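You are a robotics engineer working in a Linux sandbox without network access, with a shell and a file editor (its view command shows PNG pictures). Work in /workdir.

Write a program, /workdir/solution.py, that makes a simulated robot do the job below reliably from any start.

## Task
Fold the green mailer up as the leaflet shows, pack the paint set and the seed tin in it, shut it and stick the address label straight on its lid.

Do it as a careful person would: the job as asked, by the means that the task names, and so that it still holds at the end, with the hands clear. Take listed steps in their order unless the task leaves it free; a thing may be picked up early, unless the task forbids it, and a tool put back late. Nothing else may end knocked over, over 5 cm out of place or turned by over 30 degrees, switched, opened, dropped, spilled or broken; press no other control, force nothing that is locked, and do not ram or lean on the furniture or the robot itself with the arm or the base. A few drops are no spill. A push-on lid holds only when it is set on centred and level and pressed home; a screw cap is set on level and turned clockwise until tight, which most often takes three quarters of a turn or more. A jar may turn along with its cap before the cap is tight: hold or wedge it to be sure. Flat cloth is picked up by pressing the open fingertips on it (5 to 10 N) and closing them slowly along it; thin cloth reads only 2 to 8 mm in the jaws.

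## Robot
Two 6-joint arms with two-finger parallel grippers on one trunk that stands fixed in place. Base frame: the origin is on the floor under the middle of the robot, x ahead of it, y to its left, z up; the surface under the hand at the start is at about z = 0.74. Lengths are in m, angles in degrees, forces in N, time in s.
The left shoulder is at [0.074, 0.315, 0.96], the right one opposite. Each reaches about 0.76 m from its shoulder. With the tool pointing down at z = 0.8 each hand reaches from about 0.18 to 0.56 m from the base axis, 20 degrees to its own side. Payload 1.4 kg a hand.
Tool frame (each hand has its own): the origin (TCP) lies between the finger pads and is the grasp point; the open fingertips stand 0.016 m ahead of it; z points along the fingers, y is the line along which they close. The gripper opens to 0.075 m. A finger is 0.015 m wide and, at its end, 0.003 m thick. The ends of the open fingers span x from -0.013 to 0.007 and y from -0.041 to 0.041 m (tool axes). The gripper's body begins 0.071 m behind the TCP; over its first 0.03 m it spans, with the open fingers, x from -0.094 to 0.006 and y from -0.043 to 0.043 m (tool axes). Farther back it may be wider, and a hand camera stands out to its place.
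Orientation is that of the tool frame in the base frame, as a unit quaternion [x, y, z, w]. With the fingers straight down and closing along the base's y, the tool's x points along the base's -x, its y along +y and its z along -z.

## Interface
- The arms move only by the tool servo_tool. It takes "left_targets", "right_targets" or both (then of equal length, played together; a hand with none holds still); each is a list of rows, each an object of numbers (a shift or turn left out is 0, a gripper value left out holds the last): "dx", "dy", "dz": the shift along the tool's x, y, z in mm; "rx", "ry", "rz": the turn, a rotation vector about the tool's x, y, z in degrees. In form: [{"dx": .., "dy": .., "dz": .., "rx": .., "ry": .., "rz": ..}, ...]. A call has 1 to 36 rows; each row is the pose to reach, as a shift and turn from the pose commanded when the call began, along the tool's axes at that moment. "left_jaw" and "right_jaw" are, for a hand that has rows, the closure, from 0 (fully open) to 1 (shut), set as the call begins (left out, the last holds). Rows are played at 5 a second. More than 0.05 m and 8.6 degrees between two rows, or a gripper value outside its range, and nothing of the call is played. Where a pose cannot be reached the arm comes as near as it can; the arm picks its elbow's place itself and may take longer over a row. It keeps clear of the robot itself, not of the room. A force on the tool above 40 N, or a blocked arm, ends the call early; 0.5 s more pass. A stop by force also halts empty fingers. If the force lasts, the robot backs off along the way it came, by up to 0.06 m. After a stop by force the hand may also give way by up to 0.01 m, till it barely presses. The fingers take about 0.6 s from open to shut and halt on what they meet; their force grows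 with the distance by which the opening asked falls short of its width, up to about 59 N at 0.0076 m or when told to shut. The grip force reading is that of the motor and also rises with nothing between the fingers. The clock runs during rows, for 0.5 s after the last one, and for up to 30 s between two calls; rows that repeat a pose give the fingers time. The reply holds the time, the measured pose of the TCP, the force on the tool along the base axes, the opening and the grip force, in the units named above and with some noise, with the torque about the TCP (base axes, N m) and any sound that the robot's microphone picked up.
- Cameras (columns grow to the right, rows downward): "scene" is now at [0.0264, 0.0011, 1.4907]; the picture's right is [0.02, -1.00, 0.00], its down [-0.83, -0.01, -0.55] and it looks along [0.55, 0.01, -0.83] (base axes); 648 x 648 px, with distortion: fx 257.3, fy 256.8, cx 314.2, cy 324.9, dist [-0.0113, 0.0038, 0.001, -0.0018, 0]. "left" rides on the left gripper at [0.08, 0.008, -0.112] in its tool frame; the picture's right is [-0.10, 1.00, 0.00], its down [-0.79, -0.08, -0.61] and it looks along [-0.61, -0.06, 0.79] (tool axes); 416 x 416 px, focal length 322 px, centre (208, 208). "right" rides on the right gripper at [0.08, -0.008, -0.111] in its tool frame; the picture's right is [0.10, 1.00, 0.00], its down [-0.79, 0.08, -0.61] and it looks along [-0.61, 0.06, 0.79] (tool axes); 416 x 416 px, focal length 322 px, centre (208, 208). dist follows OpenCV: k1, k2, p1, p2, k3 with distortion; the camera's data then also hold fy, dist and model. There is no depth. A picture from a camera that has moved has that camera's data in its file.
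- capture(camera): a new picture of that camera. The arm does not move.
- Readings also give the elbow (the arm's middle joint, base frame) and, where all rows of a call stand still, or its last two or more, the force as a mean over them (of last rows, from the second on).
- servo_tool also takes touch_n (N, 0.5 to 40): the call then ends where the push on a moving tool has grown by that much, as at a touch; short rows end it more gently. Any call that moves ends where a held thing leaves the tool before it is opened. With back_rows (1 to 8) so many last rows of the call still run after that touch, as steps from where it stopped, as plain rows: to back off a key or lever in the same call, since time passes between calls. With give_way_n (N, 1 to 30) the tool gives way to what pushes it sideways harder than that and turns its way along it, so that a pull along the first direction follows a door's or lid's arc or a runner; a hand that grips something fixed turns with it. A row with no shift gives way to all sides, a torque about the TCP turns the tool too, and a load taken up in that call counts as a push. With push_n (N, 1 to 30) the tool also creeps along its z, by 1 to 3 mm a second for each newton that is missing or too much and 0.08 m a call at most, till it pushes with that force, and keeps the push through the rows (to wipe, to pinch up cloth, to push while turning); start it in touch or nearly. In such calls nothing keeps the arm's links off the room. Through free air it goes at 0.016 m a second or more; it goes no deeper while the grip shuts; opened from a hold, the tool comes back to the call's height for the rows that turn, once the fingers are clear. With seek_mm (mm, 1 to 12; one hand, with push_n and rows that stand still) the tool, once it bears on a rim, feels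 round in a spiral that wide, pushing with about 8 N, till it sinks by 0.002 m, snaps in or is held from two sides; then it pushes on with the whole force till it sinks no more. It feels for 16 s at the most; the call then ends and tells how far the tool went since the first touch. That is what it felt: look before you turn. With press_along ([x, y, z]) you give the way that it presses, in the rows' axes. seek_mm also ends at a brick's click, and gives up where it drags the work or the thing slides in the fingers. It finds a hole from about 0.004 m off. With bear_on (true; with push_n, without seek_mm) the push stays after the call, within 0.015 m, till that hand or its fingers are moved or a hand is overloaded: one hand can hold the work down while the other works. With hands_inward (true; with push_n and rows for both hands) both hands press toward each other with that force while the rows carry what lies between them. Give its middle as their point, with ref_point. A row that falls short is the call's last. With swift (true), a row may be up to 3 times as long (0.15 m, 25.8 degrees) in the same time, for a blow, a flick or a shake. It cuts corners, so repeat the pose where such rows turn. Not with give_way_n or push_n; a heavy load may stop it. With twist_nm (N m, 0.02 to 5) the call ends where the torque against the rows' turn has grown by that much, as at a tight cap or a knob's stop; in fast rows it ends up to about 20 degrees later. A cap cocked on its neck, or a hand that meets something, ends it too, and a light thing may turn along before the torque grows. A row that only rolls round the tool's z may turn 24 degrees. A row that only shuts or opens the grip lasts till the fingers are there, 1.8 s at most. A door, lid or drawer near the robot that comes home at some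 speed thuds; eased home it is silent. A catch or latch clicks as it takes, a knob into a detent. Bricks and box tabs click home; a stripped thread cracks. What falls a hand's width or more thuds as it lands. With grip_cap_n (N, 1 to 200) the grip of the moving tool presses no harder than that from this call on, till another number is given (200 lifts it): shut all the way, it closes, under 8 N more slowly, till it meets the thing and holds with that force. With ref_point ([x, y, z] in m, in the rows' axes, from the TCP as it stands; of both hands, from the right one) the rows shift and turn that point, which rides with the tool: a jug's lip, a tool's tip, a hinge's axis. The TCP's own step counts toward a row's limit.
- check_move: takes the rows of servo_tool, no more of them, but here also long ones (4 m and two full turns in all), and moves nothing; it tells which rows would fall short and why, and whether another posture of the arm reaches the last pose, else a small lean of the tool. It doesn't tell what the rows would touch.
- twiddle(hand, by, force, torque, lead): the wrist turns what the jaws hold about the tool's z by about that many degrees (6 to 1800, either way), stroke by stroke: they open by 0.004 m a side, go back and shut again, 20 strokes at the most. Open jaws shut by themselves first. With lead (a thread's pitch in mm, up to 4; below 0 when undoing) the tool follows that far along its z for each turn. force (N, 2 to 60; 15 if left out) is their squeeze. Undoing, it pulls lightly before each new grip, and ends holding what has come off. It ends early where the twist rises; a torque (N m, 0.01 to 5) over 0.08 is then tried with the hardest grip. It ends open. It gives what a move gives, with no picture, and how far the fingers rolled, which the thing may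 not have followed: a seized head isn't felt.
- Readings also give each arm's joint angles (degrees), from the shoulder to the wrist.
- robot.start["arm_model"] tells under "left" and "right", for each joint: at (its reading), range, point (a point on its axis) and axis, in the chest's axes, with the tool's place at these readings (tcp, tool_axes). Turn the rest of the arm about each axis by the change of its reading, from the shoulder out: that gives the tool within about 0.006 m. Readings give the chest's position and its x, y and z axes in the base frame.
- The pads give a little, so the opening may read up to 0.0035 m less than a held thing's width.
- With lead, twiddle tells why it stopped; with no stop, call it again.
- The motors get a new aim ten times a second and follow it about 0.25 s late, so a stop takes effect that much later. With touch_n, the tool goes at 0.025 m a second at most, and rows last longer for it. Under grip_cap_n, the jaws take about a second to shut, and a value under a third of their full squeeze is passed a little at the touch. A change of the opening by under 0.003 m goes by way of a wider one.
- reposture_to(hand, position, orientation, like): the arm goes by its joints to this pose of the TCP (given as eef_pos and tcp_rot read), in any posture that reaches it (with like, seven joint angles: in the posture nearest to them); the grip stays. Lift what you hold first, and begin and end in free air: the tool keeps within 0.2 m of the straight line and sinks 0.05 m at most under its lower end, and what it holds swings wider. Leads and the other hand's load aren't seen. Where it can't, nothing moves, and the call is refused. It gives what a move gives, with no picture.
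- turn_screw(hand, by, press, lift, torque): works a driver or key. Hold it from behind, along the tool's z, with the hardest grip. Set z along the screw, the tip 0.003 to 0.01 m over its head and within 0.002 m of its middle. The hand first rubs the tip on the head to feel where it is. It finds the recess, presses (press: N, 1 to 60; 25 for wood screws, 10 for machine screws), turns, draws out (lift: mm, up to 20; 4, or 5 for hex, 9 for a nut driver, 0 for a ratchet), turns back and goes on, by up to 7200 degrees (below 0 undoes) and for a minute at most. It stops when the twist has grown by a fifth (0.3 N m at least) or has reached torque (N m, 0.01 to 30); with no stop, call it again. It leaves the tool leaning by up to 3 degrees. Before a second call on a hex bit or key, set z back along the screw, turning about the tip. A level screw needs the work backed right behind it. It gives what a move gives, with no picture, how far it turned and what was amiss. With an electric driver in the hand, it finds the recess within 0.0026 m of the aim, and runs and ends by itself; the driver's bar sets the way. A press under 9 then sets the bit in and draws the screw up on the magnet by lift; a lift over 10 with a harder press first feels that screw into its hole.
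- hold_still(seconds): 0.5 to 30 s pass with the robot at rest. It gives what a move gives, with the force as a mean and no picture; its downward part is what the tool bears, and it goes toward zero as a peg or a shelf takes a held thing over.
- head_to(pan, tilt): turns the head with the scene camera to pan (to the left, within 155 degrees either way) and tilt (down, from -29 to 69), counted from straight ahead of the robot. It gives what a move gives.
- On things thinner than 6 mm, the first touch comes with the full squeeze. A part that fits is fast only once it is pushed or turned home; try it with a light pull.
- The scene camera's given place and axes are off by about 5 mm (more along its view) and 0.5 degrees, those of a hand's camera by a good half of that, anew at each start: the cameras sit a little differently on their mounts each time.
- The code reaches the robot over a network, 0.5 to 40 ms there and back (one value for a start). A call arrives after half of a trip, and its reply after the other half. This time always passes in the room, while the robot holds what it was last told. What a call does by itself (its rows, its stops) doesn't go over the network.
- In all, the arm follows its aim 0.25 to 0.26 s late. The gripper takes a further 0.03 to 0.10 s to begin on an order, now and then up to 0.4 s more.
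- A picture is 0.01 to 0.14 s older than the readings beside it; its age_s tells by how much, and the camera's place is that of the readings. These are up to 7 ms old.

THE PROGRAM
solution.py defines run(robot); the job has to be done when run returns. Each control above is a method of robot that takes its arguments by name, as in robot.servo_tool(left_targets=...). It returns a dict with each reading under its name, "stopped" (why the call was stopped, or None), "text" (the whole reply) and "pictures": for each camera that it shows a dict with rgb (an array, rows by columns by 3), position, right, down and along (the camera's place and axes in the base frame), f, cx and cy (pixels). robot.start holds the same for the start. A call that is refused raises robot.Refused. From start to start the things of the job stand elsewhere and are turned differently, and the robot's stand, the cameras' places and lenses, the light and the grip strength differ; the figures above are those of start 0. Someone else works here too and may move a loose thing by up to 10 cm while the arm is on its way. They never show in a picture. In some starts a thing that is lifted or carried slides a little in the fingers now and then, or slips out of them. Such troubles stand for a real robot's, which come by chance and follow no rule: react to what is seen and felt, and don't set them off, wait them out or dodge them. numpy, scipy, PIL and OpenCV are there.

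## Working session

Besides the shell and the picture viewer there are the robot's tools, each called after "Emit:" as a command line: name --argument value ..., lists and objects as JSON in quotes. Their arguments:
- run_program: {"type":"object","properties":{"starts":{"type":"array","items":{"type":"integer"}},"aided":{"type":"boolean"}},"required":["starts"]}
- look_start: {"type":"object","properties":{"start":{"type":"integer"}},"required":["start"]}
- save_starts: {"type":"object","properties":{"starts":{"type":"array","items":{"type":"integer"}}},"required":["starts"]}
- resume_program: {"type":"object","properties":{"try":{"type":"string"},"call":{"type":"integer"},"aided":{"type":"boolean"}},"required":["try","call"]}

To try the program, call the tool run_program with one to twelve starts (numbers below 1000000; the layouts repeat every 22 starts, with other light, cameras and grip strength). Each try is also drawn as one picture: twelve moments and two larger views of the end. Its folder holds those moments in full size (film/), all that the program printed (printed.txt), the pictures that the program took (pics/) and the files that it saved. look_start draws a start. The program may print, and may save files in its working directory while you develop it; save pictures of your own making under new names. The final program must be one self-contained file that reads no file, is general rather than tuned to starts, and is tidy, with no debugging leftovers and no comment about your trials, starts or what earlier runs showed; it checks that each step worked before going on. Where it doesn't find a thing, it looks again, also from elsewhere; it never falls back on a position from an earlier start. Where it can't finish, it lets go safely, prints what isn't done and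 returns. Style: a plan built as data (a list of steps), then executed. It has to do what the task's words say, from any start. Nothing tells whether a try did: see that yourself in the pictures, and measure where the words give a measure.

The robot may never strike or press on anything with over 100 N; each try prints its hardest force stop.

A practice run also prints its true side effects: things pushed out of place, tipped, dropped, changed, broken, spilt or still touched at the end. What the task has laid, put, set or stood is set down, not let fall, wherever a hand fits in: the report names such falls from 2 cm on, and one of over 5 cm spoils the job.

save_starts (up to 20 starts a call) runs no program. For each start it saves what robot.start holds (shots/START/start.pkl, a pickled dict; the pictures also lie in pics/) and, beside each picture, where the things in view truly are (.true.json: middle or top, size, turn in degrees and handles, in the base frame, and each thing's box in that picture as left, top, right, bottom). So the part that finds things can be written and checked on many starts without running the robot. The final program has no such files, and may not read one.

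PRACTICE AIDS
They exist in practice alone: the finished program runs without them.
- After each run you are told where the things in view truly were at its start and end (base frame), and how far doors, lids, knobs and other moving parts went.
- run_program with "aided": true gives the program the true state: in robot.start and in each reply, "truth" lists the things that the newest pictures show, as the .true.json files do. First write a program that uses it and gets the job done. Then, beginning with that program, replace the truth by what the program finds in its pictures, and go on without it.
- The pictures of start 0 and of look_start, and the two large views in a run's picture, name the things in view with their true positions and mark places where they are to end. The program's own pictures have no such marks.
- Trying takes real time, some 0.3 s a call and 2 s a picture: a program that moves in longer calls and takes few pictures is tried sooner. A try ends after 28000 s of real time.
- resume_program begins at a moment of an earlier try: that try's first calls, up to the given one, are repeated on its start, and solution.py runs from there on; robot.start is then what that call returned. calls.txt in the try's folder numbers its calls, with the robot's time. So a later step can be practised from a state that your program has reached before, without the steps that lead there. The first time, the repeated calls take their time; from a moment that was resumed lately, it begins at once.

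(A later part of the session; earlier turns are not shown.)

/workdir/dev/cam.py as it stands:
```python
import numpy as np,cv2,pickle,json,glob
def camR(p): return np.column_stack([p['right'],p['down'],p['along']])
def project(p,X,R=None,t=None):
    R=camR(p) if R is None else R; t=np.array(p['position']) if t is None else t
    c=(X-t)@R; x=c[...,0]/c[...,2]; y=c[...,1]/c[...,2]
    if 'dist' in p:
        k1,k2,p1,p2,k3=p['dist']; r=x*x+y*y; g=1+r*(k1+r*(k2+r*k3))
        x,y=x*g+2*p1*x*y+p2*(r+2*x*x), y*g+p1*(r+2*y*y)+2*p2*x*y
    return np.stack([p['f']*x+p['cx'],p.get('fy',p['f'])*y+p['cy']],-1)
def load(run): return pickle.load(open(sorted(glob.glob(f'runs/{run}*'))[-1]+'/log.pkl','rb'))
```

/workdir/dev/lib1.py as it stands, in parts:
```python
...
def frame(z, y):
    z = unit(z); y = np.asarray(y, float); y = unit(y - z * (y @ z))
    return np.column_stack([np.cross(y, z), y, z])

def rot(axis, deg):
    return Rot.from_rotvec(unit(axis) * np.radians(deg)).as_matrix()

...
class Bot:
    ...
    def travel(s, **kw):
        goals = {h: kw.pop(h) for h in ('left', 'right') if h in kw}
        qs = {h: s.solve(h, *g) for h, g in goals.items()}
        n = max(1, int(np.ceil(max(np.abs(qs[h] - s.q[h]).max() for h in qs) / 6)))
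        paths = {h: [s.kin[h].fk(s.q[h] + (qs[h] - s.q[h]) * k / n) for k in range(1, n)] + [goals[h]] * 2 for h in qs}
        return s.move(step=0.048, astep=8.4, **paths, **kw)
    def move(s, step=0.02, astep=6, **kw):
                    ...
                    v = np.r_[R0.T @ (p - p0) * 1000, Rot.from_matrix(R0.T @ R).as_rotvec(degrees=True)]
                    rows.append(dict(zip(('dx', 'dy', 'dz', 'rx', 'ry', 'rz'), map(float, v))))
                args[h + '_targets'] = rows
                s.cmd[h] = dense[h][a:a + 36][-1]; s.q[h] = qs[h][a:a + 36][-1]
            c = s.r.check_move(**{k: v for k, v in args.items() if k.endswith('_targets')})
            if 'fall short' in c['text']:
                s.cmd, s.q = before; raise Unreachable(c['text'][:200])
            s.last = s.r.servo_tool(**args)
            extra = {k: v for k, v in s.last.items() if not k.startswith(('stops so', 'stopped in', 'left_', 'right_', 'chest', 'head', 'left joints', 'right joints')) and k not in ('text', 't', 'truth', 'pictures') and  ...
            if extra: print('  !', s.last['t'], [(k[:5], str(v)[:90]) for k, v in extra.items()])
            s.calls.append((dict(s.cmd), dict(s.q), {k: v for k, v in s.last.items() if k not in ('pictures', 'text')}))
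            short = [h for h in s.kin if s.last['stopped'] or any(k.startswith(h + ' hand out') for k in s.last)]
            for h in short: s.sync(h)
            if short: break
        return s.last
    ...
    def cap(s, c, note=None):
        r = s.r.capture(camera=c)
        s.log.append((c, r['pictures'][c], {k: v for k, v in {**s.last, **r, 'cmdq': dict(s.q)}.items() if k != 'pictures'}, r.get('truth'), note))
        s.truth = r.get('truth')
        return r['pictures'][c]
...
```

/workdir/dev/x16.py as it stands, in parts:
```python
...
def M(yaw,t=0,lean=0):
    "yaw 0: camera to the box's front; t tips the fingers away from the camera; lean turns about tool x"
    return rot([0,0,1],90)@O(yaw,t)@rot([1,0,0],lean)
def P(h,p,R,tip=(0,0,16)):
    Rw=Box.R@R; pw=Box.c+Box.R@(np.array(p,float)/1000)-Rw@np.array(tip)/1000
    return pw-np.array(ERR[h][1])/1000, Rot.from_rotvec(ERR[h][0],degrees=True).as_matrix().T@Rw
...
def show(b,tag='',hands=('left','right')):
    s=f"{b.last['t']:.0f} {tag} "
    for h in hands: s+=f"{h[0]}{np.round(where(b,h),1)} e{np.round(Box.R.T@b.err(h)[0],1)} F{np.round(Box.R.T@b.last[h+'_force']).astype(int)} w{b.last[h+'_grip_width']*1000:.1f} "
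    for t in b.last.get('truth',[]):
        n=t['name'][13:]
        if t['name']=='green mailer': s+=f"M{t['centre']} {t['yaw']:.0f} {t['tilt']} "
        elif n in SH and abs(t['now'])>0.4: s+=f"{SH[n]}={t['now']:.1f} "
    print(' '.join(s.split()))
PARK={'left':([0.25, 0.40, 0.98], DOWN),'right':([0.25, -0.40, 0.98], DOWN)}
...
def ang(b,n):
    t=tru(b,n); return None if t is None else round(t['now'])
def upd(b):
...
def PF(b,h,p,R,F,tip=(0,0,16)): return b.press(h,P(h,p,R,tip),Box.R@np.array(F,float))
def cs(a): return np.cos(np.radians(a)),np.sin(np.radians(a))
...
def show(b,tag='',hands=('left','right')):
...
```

Emit:
run_program --starts '[16]' --aided true

```text
start 16: the program ran to its end; ended at 33 s after 30 calls; force stops 0; side effects: kit box is still touched; picture: runs/021_start16/film.png
truly, at the start (base frame, m): green mailer middle [0.44, 0.021, 0.741], turned -94.0 degrees; paint set middle [0.459, 0.448, 0.758], turned 6.0 degrees; green mailer inside top [0.444, 0.021, 0.743], turned -94.0 degrees; seed tin middle [0.468, 0.358, 0.758], turned 6.0 degrees; address label middle [0.467, -0.293, 0.815], turned -100.0 degrees; green mailer left front ear middle [0.36, 0.141, 0.741], turned to -0.0 degrees (shut 90.0, open 0.0); green mailer left wall top middle [0.45, 0.181, 0.741], turned to 0.0 degrees (shut 90.0, open 0.0); green mailer left inner wall middle [0.452, 0.215, 0.741], turned to 0.0 degrees (shut 90.0, open 0.0); green mailer left outer wall middle [0.447, 0.146, 0.741], turned to -0.0 degrees (shut 90.0, open 0.0); green mailer front wall middle [0.352, 0.026, 0.741], turned to 0.0 degrees (shut 90.0, open 0.0); green mailer left back ear middle [0.533, 0.13, 0.741], turned to 0.0 degrees (shut 90.0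, open 0.0); label feeder middle [0.511, -0.301, 0.777], turned -100.0 degrees; gift board middle [0.464, 0.4, 0.744], turned 6.0 degrees; green mailer back wall middle [0.528, 0.016, 0.741], turned to -0.0 degrees (shut 90.0, open 0.0); green mailer right inner wall middle [0.428, -0.173, 0.741], turned to 0.0 degrees (shut 90.0, open 0.0); green mailer right front ear middle [0.346, -0.088, 0.741], turned to -0.0 degrees (shut 90.0, open 0.0)
truly, at the end (base frame, m): green mailer middle [0.44, 0.021, 0.741], turned -93.0 degrees; paint set middle [0.459, 0.448, 0.758], turned 6.0 degrees; green mailer inside top [0.444, 0.021, 0.743], turned -93.0 degrees; seed tin middle [0.468, 0.358, 0.758], turned 6.0 degrees; green mailer front wall middle [0.352, 0.026, 0.741], turned to 0.0 degrees (shut 90.0, open 0.0); green mailer back wall middle [0.528, 0.016, 0.741], turned to 0.0 degrees (shut 90.0, open 0.0); green mailer left inner wall middle [0.452, 0.214, 0.748], turned to 11.6 degrees (shut 90.0, open 0.0); green mailer left wall top middle [0.45, 0.181, 0.742], turned to 0.8 degrees (shut 90.0, open 0.0); green mailer right outer wall middle [0.432, -0.104, 0.741], turned to 0.0 degrees (shut 90.0, open 0.0); green mailer left outer wall middle [0.448, 0.146, 0.742], turned to 0.1 degrees (shut 90.0, open 0.0); green mailer right front ear middle [0.347, -0.089, 0.742], turned to 0.0 degrees (shut 90.0, open 0.0); green mailer right back ear middle [0.52, -0.099, 0.741], turned to 0.0 degrees (shut 90.0, open 0.0); green mailer right wall top middle [0.43, -0.139, 0.742], turned to -0.0 degrees (shut 90.0, open 0.0); green mailer left front ear middle [0.361, 0.141, 0.742], turned to 0.0 degrees (shut 90.0, open 0.0); green mailer left back ear middle [0.533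, 0.13, 0.742], turned to 0.0 degrees (shut 90.0, open 0.0); green mailer right inner wall middle [0.428, -0.173, 0.742], turned to -0.0 degrees (shut 90.0, open 0.0)
truly, parts that move: green mailer left front ear turns from 90 (shut) to 0 (open) degrees: -0 at the start, -0 to -0 on the way, 0 at the end; green mailer left wall top turns from 90 (shut) to 0 (open) degrees: 0 at the start, 0 to 15.4 on the way, 0.8 at the end; green mailer left inner wall turns from 90 (shut) to 0 (open) degrees: 0 at the start, 0 to 34 on the way, 11.6 at the end; green mailer left outer wall turns from 90 (shut) to 0 (open) degrees: -0 at the start, -0 to 2.4 on the way, 0.1 at the end; green mailer front wall turns from 90 (shut) to 0 (open) degrees: 0 at the start, 0 to 0 on the way, 0 at the end; green mailer left back ear turns from 90 (shut) to 0 (open) degrees: 0 at the start, 0 to 0 on the way, 0 at the end; green mailer back wall turns from 90 (shut) to 0 (open) degrees: -0 at the start, -0 to -0 on the way, 0 at the end; green mailer right inner wall turns from 90 (shut) to 0 (open) degrees: 0 at the start, 0 to 0 on the way, -0 at the end
```

```bash
cd /workdir; cat $(ls -d runs/* | tail -1)/out.txt
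```

```text
13 in l[-206,1,5] F[8.4,0.5,-3.4] w31 r[9,-2,10] F[-4.2,0.9,-15.8] w0 M[0,0,1] -94 0
14 a10 l[-206,2,13] F[8.3,-0.0,0.5] w31 M[0,0,1] -94 0 Lo=2.4
15 a20 l[-205,1,20] F[8.3,-0.5,0.9] w31 M[0,0,1] -94 0 Li=4.0 Lt=4.1 Lo=2.3
19 3s l[-205,1,20] F[8.2,-0.5,0.8] w31 M[0,0,1] -94 0 Li=4.5 Lt=4.6 Lo=1.9
22 3s l[-204,1,20] F[8.2,-0.4,0.8] w31 M[0,0,1] -93 0 Li=4.9 Lt=4.9 Lo=1.6
23 a30 l[-202,1,29] F[8.3,-0.4,-0.2] w31 M[0,0,1] -93 0 Li=10.6 Lt=10.6
24 a40 l[-199,1,36] F[8.0,-0.8,-0.8] w31 M[0,0,1] -93 0 Li=14.6 Lt=14.4
24 a50 l[-194,1,43] F[7.6,-0.7,-1.9] w31 M[0,0,1] -93 0 Li=21.4 Lt=15.4
25 a60 l[-189,1,48] F[7.3,-1.1,-2.4] w31 M[0,0,1] -93 0 Li=28.9 Lt=15.4
26 a70 l[-185,1,51] F[6.8,-1.2,-3.0] w31 M[0,0,1] -93 0 Li=34.0 Lt=15.4
27 off l[-177,2,89] F[0.1,-0.4,1.7] w30 M[0,0,1] -93 0 Li=11.6
33 5s M[0,0,1] -93 0 Li=11.6
```

```bash
cd /workdir; tail -2 runs/021_start16/calls.txt | cut -c1-150; cat > dev/e8.py <<'EOF'
def main(b):
    L=['left'];b.cap('scene')
    def RW(l):
        c,s=cs(l); return frame([s,0,-c],[-c,0,-s])@rot([0,1,0],-15)
    tip=(0,15,16)
    b.move(left=[P('left',[-240,0,40],RW(40),tip),P('left',[-237,0,3],RW(45),tip),P('left',[-208,0,3],RW(45),tip)],step=0.01);show(b,'under',L)
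    b.move(left=[P('left',[-160-r*cs(a)[0],0,r*cs(a)[1]+3],RW(45),tip) for a,r in ((10,45),(25,42),(45,40))],step=0.005);show(b,'up',L);b.cap('left')
    def at(o,i,r=40):
        c,s=cs(o);c2,s2=cs(o+i)
        return P('left',[-93.1-66*c-r*c2,0,1.4+66*s+r*s2],RW(min(50,90-o-i)))
    def rel(tag,back):
        show(b,tag,L)
        b.move(left=back,step=0.006);show(b,'  back',L)
        b.move(left=[b.cmd['left']]*4,left_jaw=0.0);show(b,'  open',[])
        b.move(left=[b.cmd['left']]*4,left_jaw=1)
    b.move(left=[at(0,45)]*3,left_jaw=1,step=0.005);show(b,'pinch',L)
    b.move(left=[at(0,a) for a in (50,60,70,80,90)],step=0.006);rel('i90',[at(0,a) for a in (80,70,60)])
    b.move(left=[at(0,a) for a in range(70,131,10)],step=0.006);b.cap('scene');rel('i130',[at(0,a) for a in range(120,89,-10)])
    b.move(left=[at(0,a) for a in range(100,131,10)],step=0.006);b.last=b.r.hold_still(seconds=10);rel('i130 held',[at(0,a) for a in range(120,89,-10)])
    p,R=b.cmd['right'];b.move(right=[(p+[0,0,0.09],R),(p+[0,0,0.16],R),(p+[-0.05,-0.2,0.22],R)])
    b.move(left=[at(0,70),at(15,60),at(30,50),at(45,40),at(60,35)],step=0.006);rel('o60',[at(45,40),at(30,50)])
    b.move(left=[at(45,40),at(60,35),at(75,35),at(90,35),at(100,35)],step=0.006);b.cap('scene');rel('o100',[at(90,35),at(75,35),at(60,40)]);b.cap('left');b.cap('scene')
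EOF
cat dev/lib1.py dev/x16.py dev/e8.py > solution.py
```

```text
29 27.2 s servo_tool
30 32.7 s hold_still
```

Emit:
resume_program --try "021_start16" --call 30 --aided true

```text
start 16: the program ran to its end; ended at 90 s after 44 calls; force stops 0; side effects: none; picture: runs/022_start16/film.png
truly, at the start (base frame, m): green mailer middle [0.44, 0.021, 0.741], turned -94.0 degrees; paint set middle [0.459, 0.448, 0.758], turned 6.0 degrees; green mailer inside top [0.444, 0.021, 0.743], turned -94.0 degrees; seed tin middle [0.468, 0.358, 0.758], turned 6.0 degrees; address label middle [0.467, -0.293, 0.815], turned -100.0 degrees; green mailer left front ear middle [0.36, 0.141, 0.741], turned to -0.0 degrees (shut 90.0, open 0.0); green mailer left wall top middle [0.45, 0.181, 0.741], turned to 0.0 degrees (shut 90.0, open 0.0); green mailer left inner wall middle [0.452, 0.215, 0.741], turned to 0.0 degrees (shut 90.0, open 0.0); green mailer left outer wall middle [0.447, 0.146, 0.741], turned to -0.0 degrees (shut 90.0, open 0.0); green mailer front wall middle [0.352, 0.026, 0.741], turned to 0.0 degrees (shut 90.0, open 0.0); green mailer left back ear middle [0.533, 0.13, 0.741], turned to 0.0 degrees (shut 90.0, open 0.0); label feeder middle [0.511, -0.301, 0.777], turned -100.0 degrees; gift board middle [0.464, 0.4, 0.744], turned 6.0 degrees; green mailer back wall middle [0.528, 0.016, 0.741], turned to -0.0 degrees (shut 90.0, open 0.0); green mailer right inner wall middle [0.428, -0.173, 0.741], turned to 0.0 degrees (shut 90.0, open 0.0); green mailer right front ear middle [0.346, -0.088, 0.741], turned to -0.0 degrees (shut 90.0, open 0.0)
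truly, at the end (base frame, m): green mailer middle [0.439, 0.01, 0.742], turned -92.0 degrees; paint set middle [0.459, 0.448, 0.758], turned 6.0 degrees; green mailer inside top [0.443, 0.01, 0.743], turned -92.0 degrees; seed tin middle [0.468, 0.358, 0.758], turned 6.0 degrees; address label middle [0.467, -0.293, 0.815], turned -100.0 degrees; green mailer left inner wall middle [0.446, 0.185, 0.781], turned to 51.8 degrees (shut 90.0, open 0.0); green mailer left wall top middle [0.446, 0.169, 0.752], turned to 5.1 degrees (shut 90.0, open 0.0); green mailer left outer wall middle [0.444, 0.135, 0.746], turned to 8.7 degrees (shut 90.0, open 0.0); green mailer left front ear middle [0.357, 0.128, 0.742], turned to 0.0 degrees (shut 90.0, open 0.0); green mailer left back ear middle [0.53, 0.122, 0.742], turned to 0.0 degrees (shut 90.0, open 0.0); green mailer left lid wing middle [0.618, 0.109, 0.742], turned to 0.1 degrees (shut 90.0, open 0.0); green mailer front wall middle [0.352, 0.014, 0.742], turned to 0.1 degrees (shut 90.0, open 0.0); green mailer back wall middle [0.528, 0.007, 0.742], turned to -0.2 degrees (shut 90.0, open 0.0); green mailer right inner wall middle [0.432, -0.184, 0.744], turned to 1.3 degrees (shut 90.0, open 0.0); green mailer right wall top middle [0.433, -0.149, 0.742], turned to 1.3 degrees (shut 90.0, open 0.0); green mailer right front ear middle [0.348, -0.101, 0.742], turned to 1.3 degrees (shut 90.0, open 0.0)
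truly, parts that move: green mailer left front ear turns from 90 (shut) to 0 (open) degrees: -0 at the start, -0 to -0 on the way, 0 at the end; green mailer left wall top turns from 90 (shut) to 0 (open) degrees: 0 at the start, 0 to 16.8 on the way, 5.1 at the end; green mailer left inner wall turns from 90 (shut) to 0 (open) degrees: 0 at the start, 0 to 89.7 on the way, 51.8 at the end; green mailer left outer wall turns from 90 (shut) to 0 (open) degrees: -0 at the start, -0 to 25.6 on the way, 8.7 at the end; green mailer front wall turns from 90 (shut) to 0 (open) degrees: 0 at the start, 0 to 0.1 on the way, 0.1 at the end; green mailer left back ear turns from 90 (shut) to 0 (open) degrees: 0 at the start, 0 to 0 on the way, 0 at the end; green mailer back wall turns from 90 (shut) to 0 (open) degrees: -0 at the start, -0.6 to 0.2 on the way, -0.2 at the end; green mailer right inner wall turns from 90 (shut) to 0 (open) degrees: 0 at the start, 0 to 2.1 on the way, 1.3 at the end
```

```bash
cd /workdir; cat $(ls -d runs/* | tail -1)/out.txt
```

```text
36 under l[-203,7,20] F[2.3,0.4,-2.3] w30 M[0,0,1] -93 0 Li=12.6 Lt=2.1
38 up l[-178,2,42] F[0.2,0.1,-0.3] w30 M[0,0,1] -93 0 Li=20.6 Lt=7.8 Lo=9.0
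40 pinch l[-184,3,35] F[-1.2,-1.0,-0.2] w2 M[0,0,1] -94 0 Li=24.6 Lt=9.7 Lo=9.8
42 i90 l[-159,7,48] F[0.4,-0.2,-2.6] w2 M[-1,2,2] -94 0 Li=53.4 Lt=16.8 Lo=19.8
44 back l[-177,4,41] F[0.3,0.1,-0.6] w2 M[-2,1,1] -94 0 Li=37.3 Lt=9.9 Lo=12.8
46 open M[-2,1,1] -94 0 Li=24.1 Lt=4.5 Lo=5.3
51 i130 l[-144,2,47] F[-0.2,1.5,2.3] w2 M[-2,2,1] -95 0 Li=84.4 Lt=15.1 Lo=25.6
53 back l[-164,-1,42] F[-0.2,0.2,-0.9] w2 M[-4,0,1] -93 0 Li=66.5 Lt=9.6 Lo=13.2
55 open M[-4,0,1] -93 0 Li=43.7 Lt=5.1 Lo=9.0
70 i130 held l[-144,2,48] F[-0.6,1.2,2.0] w2 M[-4,2,1] -94 0 Li=89.7 Lt=13.3 Lo=22.0
72 back l[-165,1,43] F[0.2,0.2,-1.3] w2 M[-5,1,1] -93 0 Li=72.5 Lt=8.6 Lo=8.9
73 open M[-5,1,1] -93 0 Li=51.7 Lt=5.0 Lo=8.9
84 o60 l[-124,0,103] F[-1.1,0.3,-2.0] w2 M[29,1,25] -93 10 Li=62.1 Lt=6.5 Lo=14.5 Ri=2.1 Rt=2.3 Ro=4.3
87 back l[-156,0,78] F[-0.6,0.4,-2.8] w2 M[12,1,13] -92 5 Li=54.9 Lt=5.9 Lo=12.5 Rt=1.5 Ro=2.2
88 open M[11,0,2] -92 0 Li=51.8 Lt=5.1 Lo=8.7
[135, 214, 92] Unreachable('left [0.436 0.076 0.851] [ 41.  65.  40.  86. 125.  38.] 0.0046')
```

```bash
cd /workdir; cat > dev/e9.py <<'EOF'
def main(b):
    b.travel(**PARK,left_jaw=1,right_jaw=0.6); b.cap('scene')
    c,s=cs(42);RL=frame([s,0,-c],[-c,0,-s])@rot([0,1,0],-15);tip=(3,15,16);Rr=['right']
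    RW=lambda lean: rot([1,0,0],lean)@M(90,30)
    b.travel(left=P('left',[25,15,30],RL),right=P('right',[25,-133,30],RW(8),tip))
    b.move(left=[P('left',[25,15,9],RL),PF(b,'left',[25,15,7],RL,[0,0,-14])],right=[P('right',[25,-133,3],RW(8),tip),PF(b,'right',[25,-133,0],RW(8),[0,0,-3],tip)],step=0.008);show(b,'down')
    b.move(right=PF(b,'right',[25,-119,0],RW(8),[0,11,-2],tip),left=PF(b,'left',[25,15,7],RL,[0,-5,-15]),step=0.006);show(b,'in')
    for a in (10,20,30,45,60,75):
        c,s=cs(a); f=11;n=3
        b.move(right=PF(b,'right',[25,-56.5-63*c,63*s],RW(8),[0,f*c+n*s,-f*s+n*c],tip),step=0.006);show(b,f'a{a}',Rr)
    b.move(right=[P('right',[25,-105,60],RW(8),tip),P('right',[25,-135,50],RW(8),tip)],left=[PF(b,'left',[25,15,7],RL,[0,0,-12])]*2);show(b,'off',Rr)
    if ang(b,'front wall')<8: return
    upd(b)
    b.move(right=[P('right',[25,-133,3],RW(35),tip),P('right',[25,-105,3],RW(35),tip)],step=0.008);show(b,'under',Rr)
    def at(a,f):
        c,s=cs(a); r=42
        return PF(b,'right',[25,-56.5-r*c-max(0,(60-a)*0.2)*s,r*s-max(0,(60-a)*0.2)*c],RW(max(5,min(35,100-a))),[0,f*s,f*c],tip)
    b.move(right=[at(a,2) for a in (25,40,55,70)],step=0.006);show(b,'70',Rr)
    b.move(right=[at(a,2) for a in (80,90)],step=0.006);show(b,'90',Rr)
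    b.move(right=[at(a,0) for a in (70,50,30)],step=0.01);show(b,'rel',Rr)
    b.move(left=[P('left',[25,15,25],RL),P('left',[-5,30,25],RL),P('left',[-5,30,7],RL),PF(b,'left',[-5,30,7],RL,[0,0,-14])]);upd(b)
    def at(a,f):
        c,s=cs(a); r=45
        return PF(b,'right',[3,-56.5-r*c,r*s+3],RW(max(10,min(35,100-a))),[0,f*s,f*c],tip)
    b.move(right=[at(a,2) for a in (30,50,70,90,105)],step=0.008);show(b,'105',Rr)
    for A in (120,140,160,178):
        b.move(right=[at(a,2) for a in np.linspace(90,A,5)],step=0.008);show(b,f'{A}',Rr)
        if A==178:
            b.move(right=at(178,7),step=0.008);show(b,'hard',Rr);b.cap('right');b.cap('scene')
        b.move(right=[at(a,0) for a in np.linspace(A,50,6)],step=0.01);show(b,'  rel',[])
    b.last=b.r.hold_still(seconds=20);show(b,'  20 s',[])
    for T in (10,30,30):
        b.move(right=[at(a,3) for a in np.linspace(90,178,5)],step=0.008);b.last=b.r.hold_still(seconds=T);show(b,f'hold {T}',[])
        b.move(right=[at(a,0) for a in np.linspace(A,50,6)],step=0.01);show(b,'  rel',[])
    b.last=b.r.hold_still(seconds=30);show(b,'  30 s',[])
EOF
cat dev/lib1.py dev/x16.py dev/e9.py > solution.py
```

```text
(no output)
```

Emit:
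run_program --starts '[16]' --aided true

```text
start 16: the program ran to its end; ended at 25 s after 23 calls; force stops 0; side effects: kit box is still touched; picture: runs/023_start16/film.png
truly, at the start (base frame, m): green mailer middle [0.44, 0.021, 0.741], turned -94.0 degrees; paint set middle [0.459, 0.448, 0.758], turned 6.0 degrees; green mailer inside top [0.444, 0.021, 0.743], turned -94.0 degrees; seed tin middle [0.468, 0.358, 0.758], turned 6.0 degrees; address label middle [0.467, -0.293, 0.815], turned -100.0 degrees; green mailer left front ear middle [0.36, 0.141, 0.741], turned to -0.0 degrees (shut 90.0, open 0.0); green mailer left wall top middle [0.45, 0.181, 0.741], turned to 0.0 degrees (shut 90.0, open 0.0); green mailer left inner wall middle [0.452, 0.215, 0.741], turned to 0.0 degrees (shut 90.0, open 0.0); green mailer left outer wall middle [0.447, 0.146, 0.741], turned to -0.0 degrees (shut 90.0, open 0.0); green mailer front wall middle [0.352, 0.026, 0.741], turned to 0.0 degrees (shut 90.0, open 0.0); green mailer left back ear middle [0.533, 0.13, 0.741], turned to 0.0 degrees (shut 90.0, open 0.0); label feeder middle [0.511, -0.301, 0.777], turned -100.0 degrees; gift board middle [0.464, 0.4, 0.744], turned 6.0 degrees; green mailer back wall middle [0.528, 0.016, 0.741], turned to -0.0 degrees (shut 90.0, open 0.0); green mailer right inner wall middle [0.428, -0.173, 0.741], turned to 0.0 degrees (shut 90.0, open 0.0); green mailer right front ear middle [0.346, -0.088, 0.741], turned to -0.0 degrees (shut 90.0, open 0.0)
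truly, at the end (base frame, m): green mailer middle [0.451, 0.02, 0.741], turned -92.0 degrees; paint set middle [0.459, 0.448, 0.758], turned 6.0 degrees; green mailer inside top [0.455, 0.019, 0.743], turned -92.0 degrees; seed tin middle [0.468, 0.358, 0.758], turned 6.0 degrees; address label middle [0.467, -0.293, 0.815], turned -100.0 degrees; green mailer front wall middle [0.364, 0.023, 0.742], turned to 0.1 degrees (shut 90.0, open 0.0); green mailer back wall middle [0.54, 0.016, 0.741], turned to 0.0 degrees (shut 90.0, open 0.0); green mailer right front ear middle [0.36, -0.092, 0.742], turned to 0.0 degrees (shut 90.0, open 0.0); green mailer right outer wall middle [0.447, -0.105, 0.742], turned to 0.0 degrees (shut 90.0, open 0.0); green mailer right back ear middle [0.534, -0.099, 0.742], turned to 0.0 degrees (shut 90.0, open 0.0); green mailer left outer wall middle [0.456, 0.144, 0.741], turned to 0.0 degrees (shut 90.0, open 0.0); green mailer left back ear middle [0.543, 0.131, 0.742], turned to 0.0 degrees (shut 90.0, open 0.0); green mailer left front ear middle [0.369, 0.138, 0.742], turned to 0.0 degrees (shut 90.0, open 0.0); green mailer lid middle [0.626, 0.013, 0.742], turned to 0.0 degrees (shut 90.0, open 0.0); green mailer left wall top middle [0.458, 0.179, 0.741], turned to 0.0 degrees (shut 90.0, open 0.0); green mailer right inner wall middle [0.444, -0.174, 0.742], turned to -0.0 degrees (shut 90.0, open 0.0)
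truly, parts that move: green mailer left front ear turns from 90 (shut) to 0 (open) degrees: -0 at the start, -0 to -0 on the way, 0 at the end; green mailer left wall top turns from 90 (shut) to 0 (open) degrees: 0 at the start, 0 to 0 on the way, 0 at the end; green mailer left inner wall turns from 90 (shut) to 0 (open) degrees: 0 at the start, 0 to 0 on the way, 0 at the end; green mailer left outer wall turns from 90 (shut) to 0 (open) degrees: -0 at the start, -0 to -0 on the way, 0 at the end; green mailer front wall turns from 90 (shut) to 0 (open) degrees: 0 at the start, 0 to 0.1 on the way, 0.1 at the end; green mailer left back ear turns from 90 (shut) to 0 (open) degrees: 0 at the start, 0 to 0 on the way, 0 at the end; green mailer back wall turns from 90 (shut) to 0 (open) degrees: -0 at the start, -0 to -0 on the way, 0 at the end; green mailer right inner wall turns from 90 (shut) to 0 (open) degrees: 0 at the start, 0 to 0 on the way, -0 at the end
```

```bash
cd /workdir; cat $(ls -d runs/* | tail -1)/out.txt
```

```text
9 down l[23,14,6] F[0.5,0.1,-13.7] w0 r[20,-119,11] F[-3.6,2.4,-10.3] w30 M[0,0,1] -94 0
  ! 13.8 [('stopp', 'stopped in row 17 (left hand): the arm was blocked; the commanded pose is now the measured')]
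14 in l[28,19,16] F[-0.0,0.1,-0.0] w0 r[26,-111,12] F[-0.0,0.0,-0.2] w30 M[0,1,2] -93 0
18 a10 r[11,-14,66] F[0.2,-2.4,0.6] w30 M[0,12,1] -92 0
19 a20 r[18,-16,65] F[1.2,-3.9,2.0] w30 M[0,12,1] -92 0
20 a30 r[26,-19,64] F[0.2,-3.1,1.1] w30 M[0,12,1] -92 0
21 a45 r[36,-23,60] F[0.1,-2.9,0.9] w30 M[0,12,1] -92 0
22 a60 r[46,-29,56] F[-0.5,-2.3,-0.8] w30 M[0,12,1] -92 0
23 a75 r[55,-36,45] F[-0.5,-2.3,-0.8] w30 M[0,12,1] -92 0
25 off r[24,-110,51] F[2.0,-3.8,4.6] w30 M[0,11,1] -92 0
```

```bash
cd /workdir; cat > dev/t8.py <<'EOF'
exec(open('dev/lib1.py').read())
import glob
np.set_printoptions(suppress=True,linewidth=200,precision=1)
for r in sorted(glob.glob('runs/*')):
    try: C=pickle.load(open(r+'/calls.pkl','rb'))
    except Exception: continue
    best=None
    for i,(cmd,q,l) in enumerate(C):
        for h in cmd:
            e=np.linalg.norm(cmd[h][0]-l[h+'_eef_pos'])*1000;dq=q[h]-np.array(l[h+'_joint angles'])[[0,1,3,4,5,6]]
            if l['stopped']: print(r[-11:],i,h,'STOP',round(e),dq,l['stopped'][:60],np.linalg.norm(C[i-1][0][h][0]-C[i-1][2][h+'_eef_pos'])*1000//1,np.linalg.norm(C[i-1][0][h][0]-cmd[h][0])*1000//1)
            elif best is None or e>best[0]: best=(round(e),h,dq)
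    print(r[-11:],best)
EOF
python3 dev/t8.py; python3 - <<'EOF'
import cv2,glob,numpy as np
f=sorted(glob.glob('/workdir/runs/023*/film/*'));print([x[-10:] for x in f])
cv2.imwrite('/workdir/tmp/a.png',np.hstack([cv2.resize(cv2.imread(x)[200:500,170:470],(600,600),interpolation=cv2.INTER_CUBIC) for x in f[3:5]]))
EOF
```

```text
008_start16 12 left STOP 79 [ 0.1  4.3  2.6  5.8  5.  -0. ] stopped in row 7 (right hand): the force on the tool passed  71.0 0.0
008_start16 12 right STOP 55 [-0.3 -6.7 -3.1 10.7 -0.6 -0.4] stopped in row 7 (right hand): the force on the tool passed  3.0 30.0
008_start16 (80, 'left', array([-0.1,  4.6,  2.8,  4.6,  4.3, -0.3]))
009_start16 (93, 'left', array([0. , 5.3, 3.1, 6.4, 5.5, 0.1]))
010_start16 (66, 'left', array([0.1, 4.1, 2. , 4.2, 4.6, 0. ]))
011_start16 6 left STOP 108 [0.1 7.2 3.4 5.4 8.1 0. ] stopped in row 4 (left hand): the force on the tool passed i 99.0 0.0
011_start16 6 right STOP 25 [ -0.3  -8.1  18.  -25.    7.6  -1.1] stopped in row 4 (left hand): the force on the tool passed i 45.0 32.0
011_start16 (104, 'left', array([ 0.1,  7.1,  3.5,  5.3,  4.4, -0.1]))
012_start16 (52, 'left', array([-0.2,  3.6,  2.2,  1.9,  4.8, -0. ]))
013_start16 (58, 'left', array([-0.1,  3.8,  1.8,  3.4,  5.9, -0. ]))
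014_start16 (69, 'left', array([-0.1,  3.9,  2.3,  5.4,  5.9,  0.2]))
015_start16 (73, 'left', array([-0. ,  4.6,  2.6,  4.7,  6.1, -0.6]))
016_start16 (2, 'right', array([ 0.1, -0.1, -0.2,  0.4, -0. , -0. ]))
017_start16 (4, 'left', array([ 0.2, -0.4, -0.4,  0.4,  0.4,  0.3]))
018_start16 (67, 'left', array([ 0.1,  4.3,  2.5,  3.1,  4.7, -0.1]))
019_start16 (84, 'right', array([0.1, 4.8, 2.8, 5.7, 4.6, 0.1]))
020_start16 (56, 'left', array([ 0.1,  2.8,  2.6,  5. , -3.7,  1.3]))
021_start16 (89, 'right', array([ 0.1,  5.2,  3. ,  5.9,  4.9, -0.1]))
022_start16 (27, 'right', array([-4.7, -4.9,  2.7, -3.7, -8.4, -5.4]))
023_start16 3 left STOP 134 [ 1.3  6.   4.5 14.1  6.6 -3.6] stopped in row 17 (left hand): the arm was blocked; the comm 89.0 43.0
023_start16 3 right STOP 77 [ -2.4   1.5  -1.8 -11.6  10.4  -4. ] stopped in row 17 (left hand): the arm was blocked; the comm 24.0 100.0
023_start16 (89, 'left', array([-0.1,  5. ,  2.4,  7. ,  7.1, -2.4]))
['/00_0s.png', '/01_0s.png', '/02_2s.png', '/03_2s.png', '/04_9s.png', '/05_9s.png', '06_18s.png', '07_18s.png', '08_23s.png', '09_23s.png', '10_25s.png', '11_25s.png']
```

View /workdir/tmp/a.png

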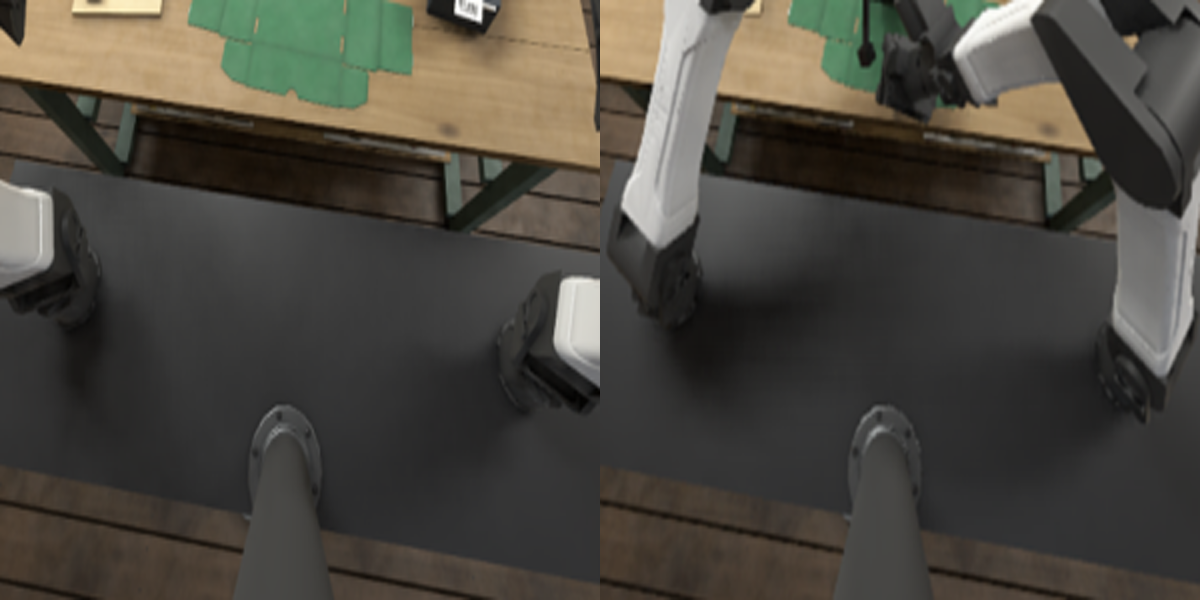

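```bash
cd /workdir; python3 - <<'EOF'
import json,glob,pickle,numpy as np
np.set_printoptions(suppress=True,linewidth=200,precision=4)
for s in range(22):
    T={}
    for f in glob.glob(f'shots/{s}/pics/*.true.json'):
        d=json.load(open(f));d=d if isinstance(d,list) else d.get('things',d)
        for t in d:T[t['name']]=t
    g=lambda n:(f"{T[n]['centre'][0]:.2f},{T[n]['centre'][1]:5.2f},{T[n].get('yaw',0):4.0f}" if n in T else ' '*15)
    st=pickle.load(open(f'shots/{s}/start.pkl','rb'));m=st['arm_model']['left'];P=np.array(m['point']);A=np.array(m['axis']);R=np.array(m['tool_axes'])
    W=P[5]+A[5]*((P[6]-P[5])@A[5])
    print(f'{s:2d}',g('green mailer'),'|',g('label feeder'),'|',g('gift board'),'|',[n for n in T if 'mailer' not in n and n not in('label feeder','gift board','paint set','seed tin','address label')], *([np.array([np.linalg.norm(P[3]-P[1]),np.linalg.norm(P[4]-P[3]),np.linalg.norm(W-P[4]),(W-P[4])@A[5],*(R@(m['tcp']-W)),*P[0],(P[4]-P[0])@A[1]]),st['chest position']] if s<4 else []))
EOF
python3 - <<'EOF'
import pickle,numpy as np,cv2
exec(open('/workdir/dev/cam.py').read())
ims=[]
for s in range(22):
    p=pickle.load(open(f'/workdir/shots/{s}/start.pkl','rb'))['pictures']['scene']
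    x=np.linspace(1.0,0.1,180);y=np.linspace(.75,-.65,280)
    X=np.stack([*np.meshgrid(x,y,indexing='ij'),np.full((180,280),.74)],-1);u=project(p,X).astype(np.float32)
    im=cv2.remap(p['rgb'][...,::-1].copy(),u[...,0],u[...,1],cv2.INTER_LINEAR);cv2.putText(im,str(s),(3,14),0,0.5,(0,0,255),2);ims.append(im)
ims+=[0*ims[0]]*3
cv2.imwrite('/workdir/tmp/a.png',np.vstack([np.hstack(ims[i:i+5]) for i in range(0,25,5)]))
EOF
```

```text
 0 0.43, 0.07,-109 | 0.47,-0.28, -85 |                 | [] [ 0.264   0.2522  0.074   0.      0.0441  0.      0.1663  0.06    0.3    -0.0409 -0.0001] [0.0, 0.0, 0.9599]
 1 0.54, 0.04,  44 | 0.48,-0.26,-120 | 0.43, 0.40, 140 | [] [ 0.264   0.2522  0.074   0.      0.044  -0.      0.1663  0.06    0.3    -0.0409 -0.0001] [-0.0001, 0.0001, 0.9599]
 2 0.43, 0.14, 148 |                 |                 | [] [ 0.264   0.2523  0.0739  0.      0.044   0.      0.1663  0.06    0.3    -0.0409  0.    ] [0.0001, 0.0001, 0.9599]
 3 0.37, 0.05, -79 | 0.49,-0.34, -81 |                 | [] [ 0.2641  0.2523  0.0739 -0.      0.044   0.      0.1663  0.06    0.3    -0.0409 -0.    ] [-0.0, 0.0001, 0.96]
 4 0.47, 0.09, 154 |                 | 0.37, 0.49, -17 | []
 5 0.53, 0.02,  76 | 0.46,-0.27, -98 | 0.40, 0.36, 173 | []
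 6 0.41, 0.00, -53 |                 |                 | []
 7 0.52, 0.12, 151 | 0.52,-0.27,-108 |                 | []
 8 0.45, 0.10, -83 |                 | 0.52, 0.41,  47 | []
 9 0.35, 0.21, -86 |                 |                 | []
10 0.39,-0.08, -81 | 0.42,-0.40, -80 |                 | []
11 0.48, 0.03, -64 |                 |                 | []
12 0.46,-0.10,-105 |                 |                 | []
13 0.45, 0.07,-114 | 0.46,-0.30,-100 | 0.42, 0.42,-180 | ['yellow painting shirt']
14 0.48, 0.05, -29 |                 | 0.41, 0.40,-142 | []
15 0.37, 0.10,-111 |                 |                 | []
16 0.44, 0.02, -94 | 0.51,-0.30,-100 | 0.46, 0.40,   6 | []
17 0.43, 0.03, -88 |                 |                 | []
18 0.38, 0.09, -50 | 0.44,-0.24, -90 | 0.45, 0.51, 122 | ['yellow painting shirt']
19 0.35, 0.00,-114 |                 |                 | []
20 0.47, 0.10,-125 |                 | 0.40, 0.36,  39 | []
21 0.43, 0.06,-104 |                 |                 | []
```

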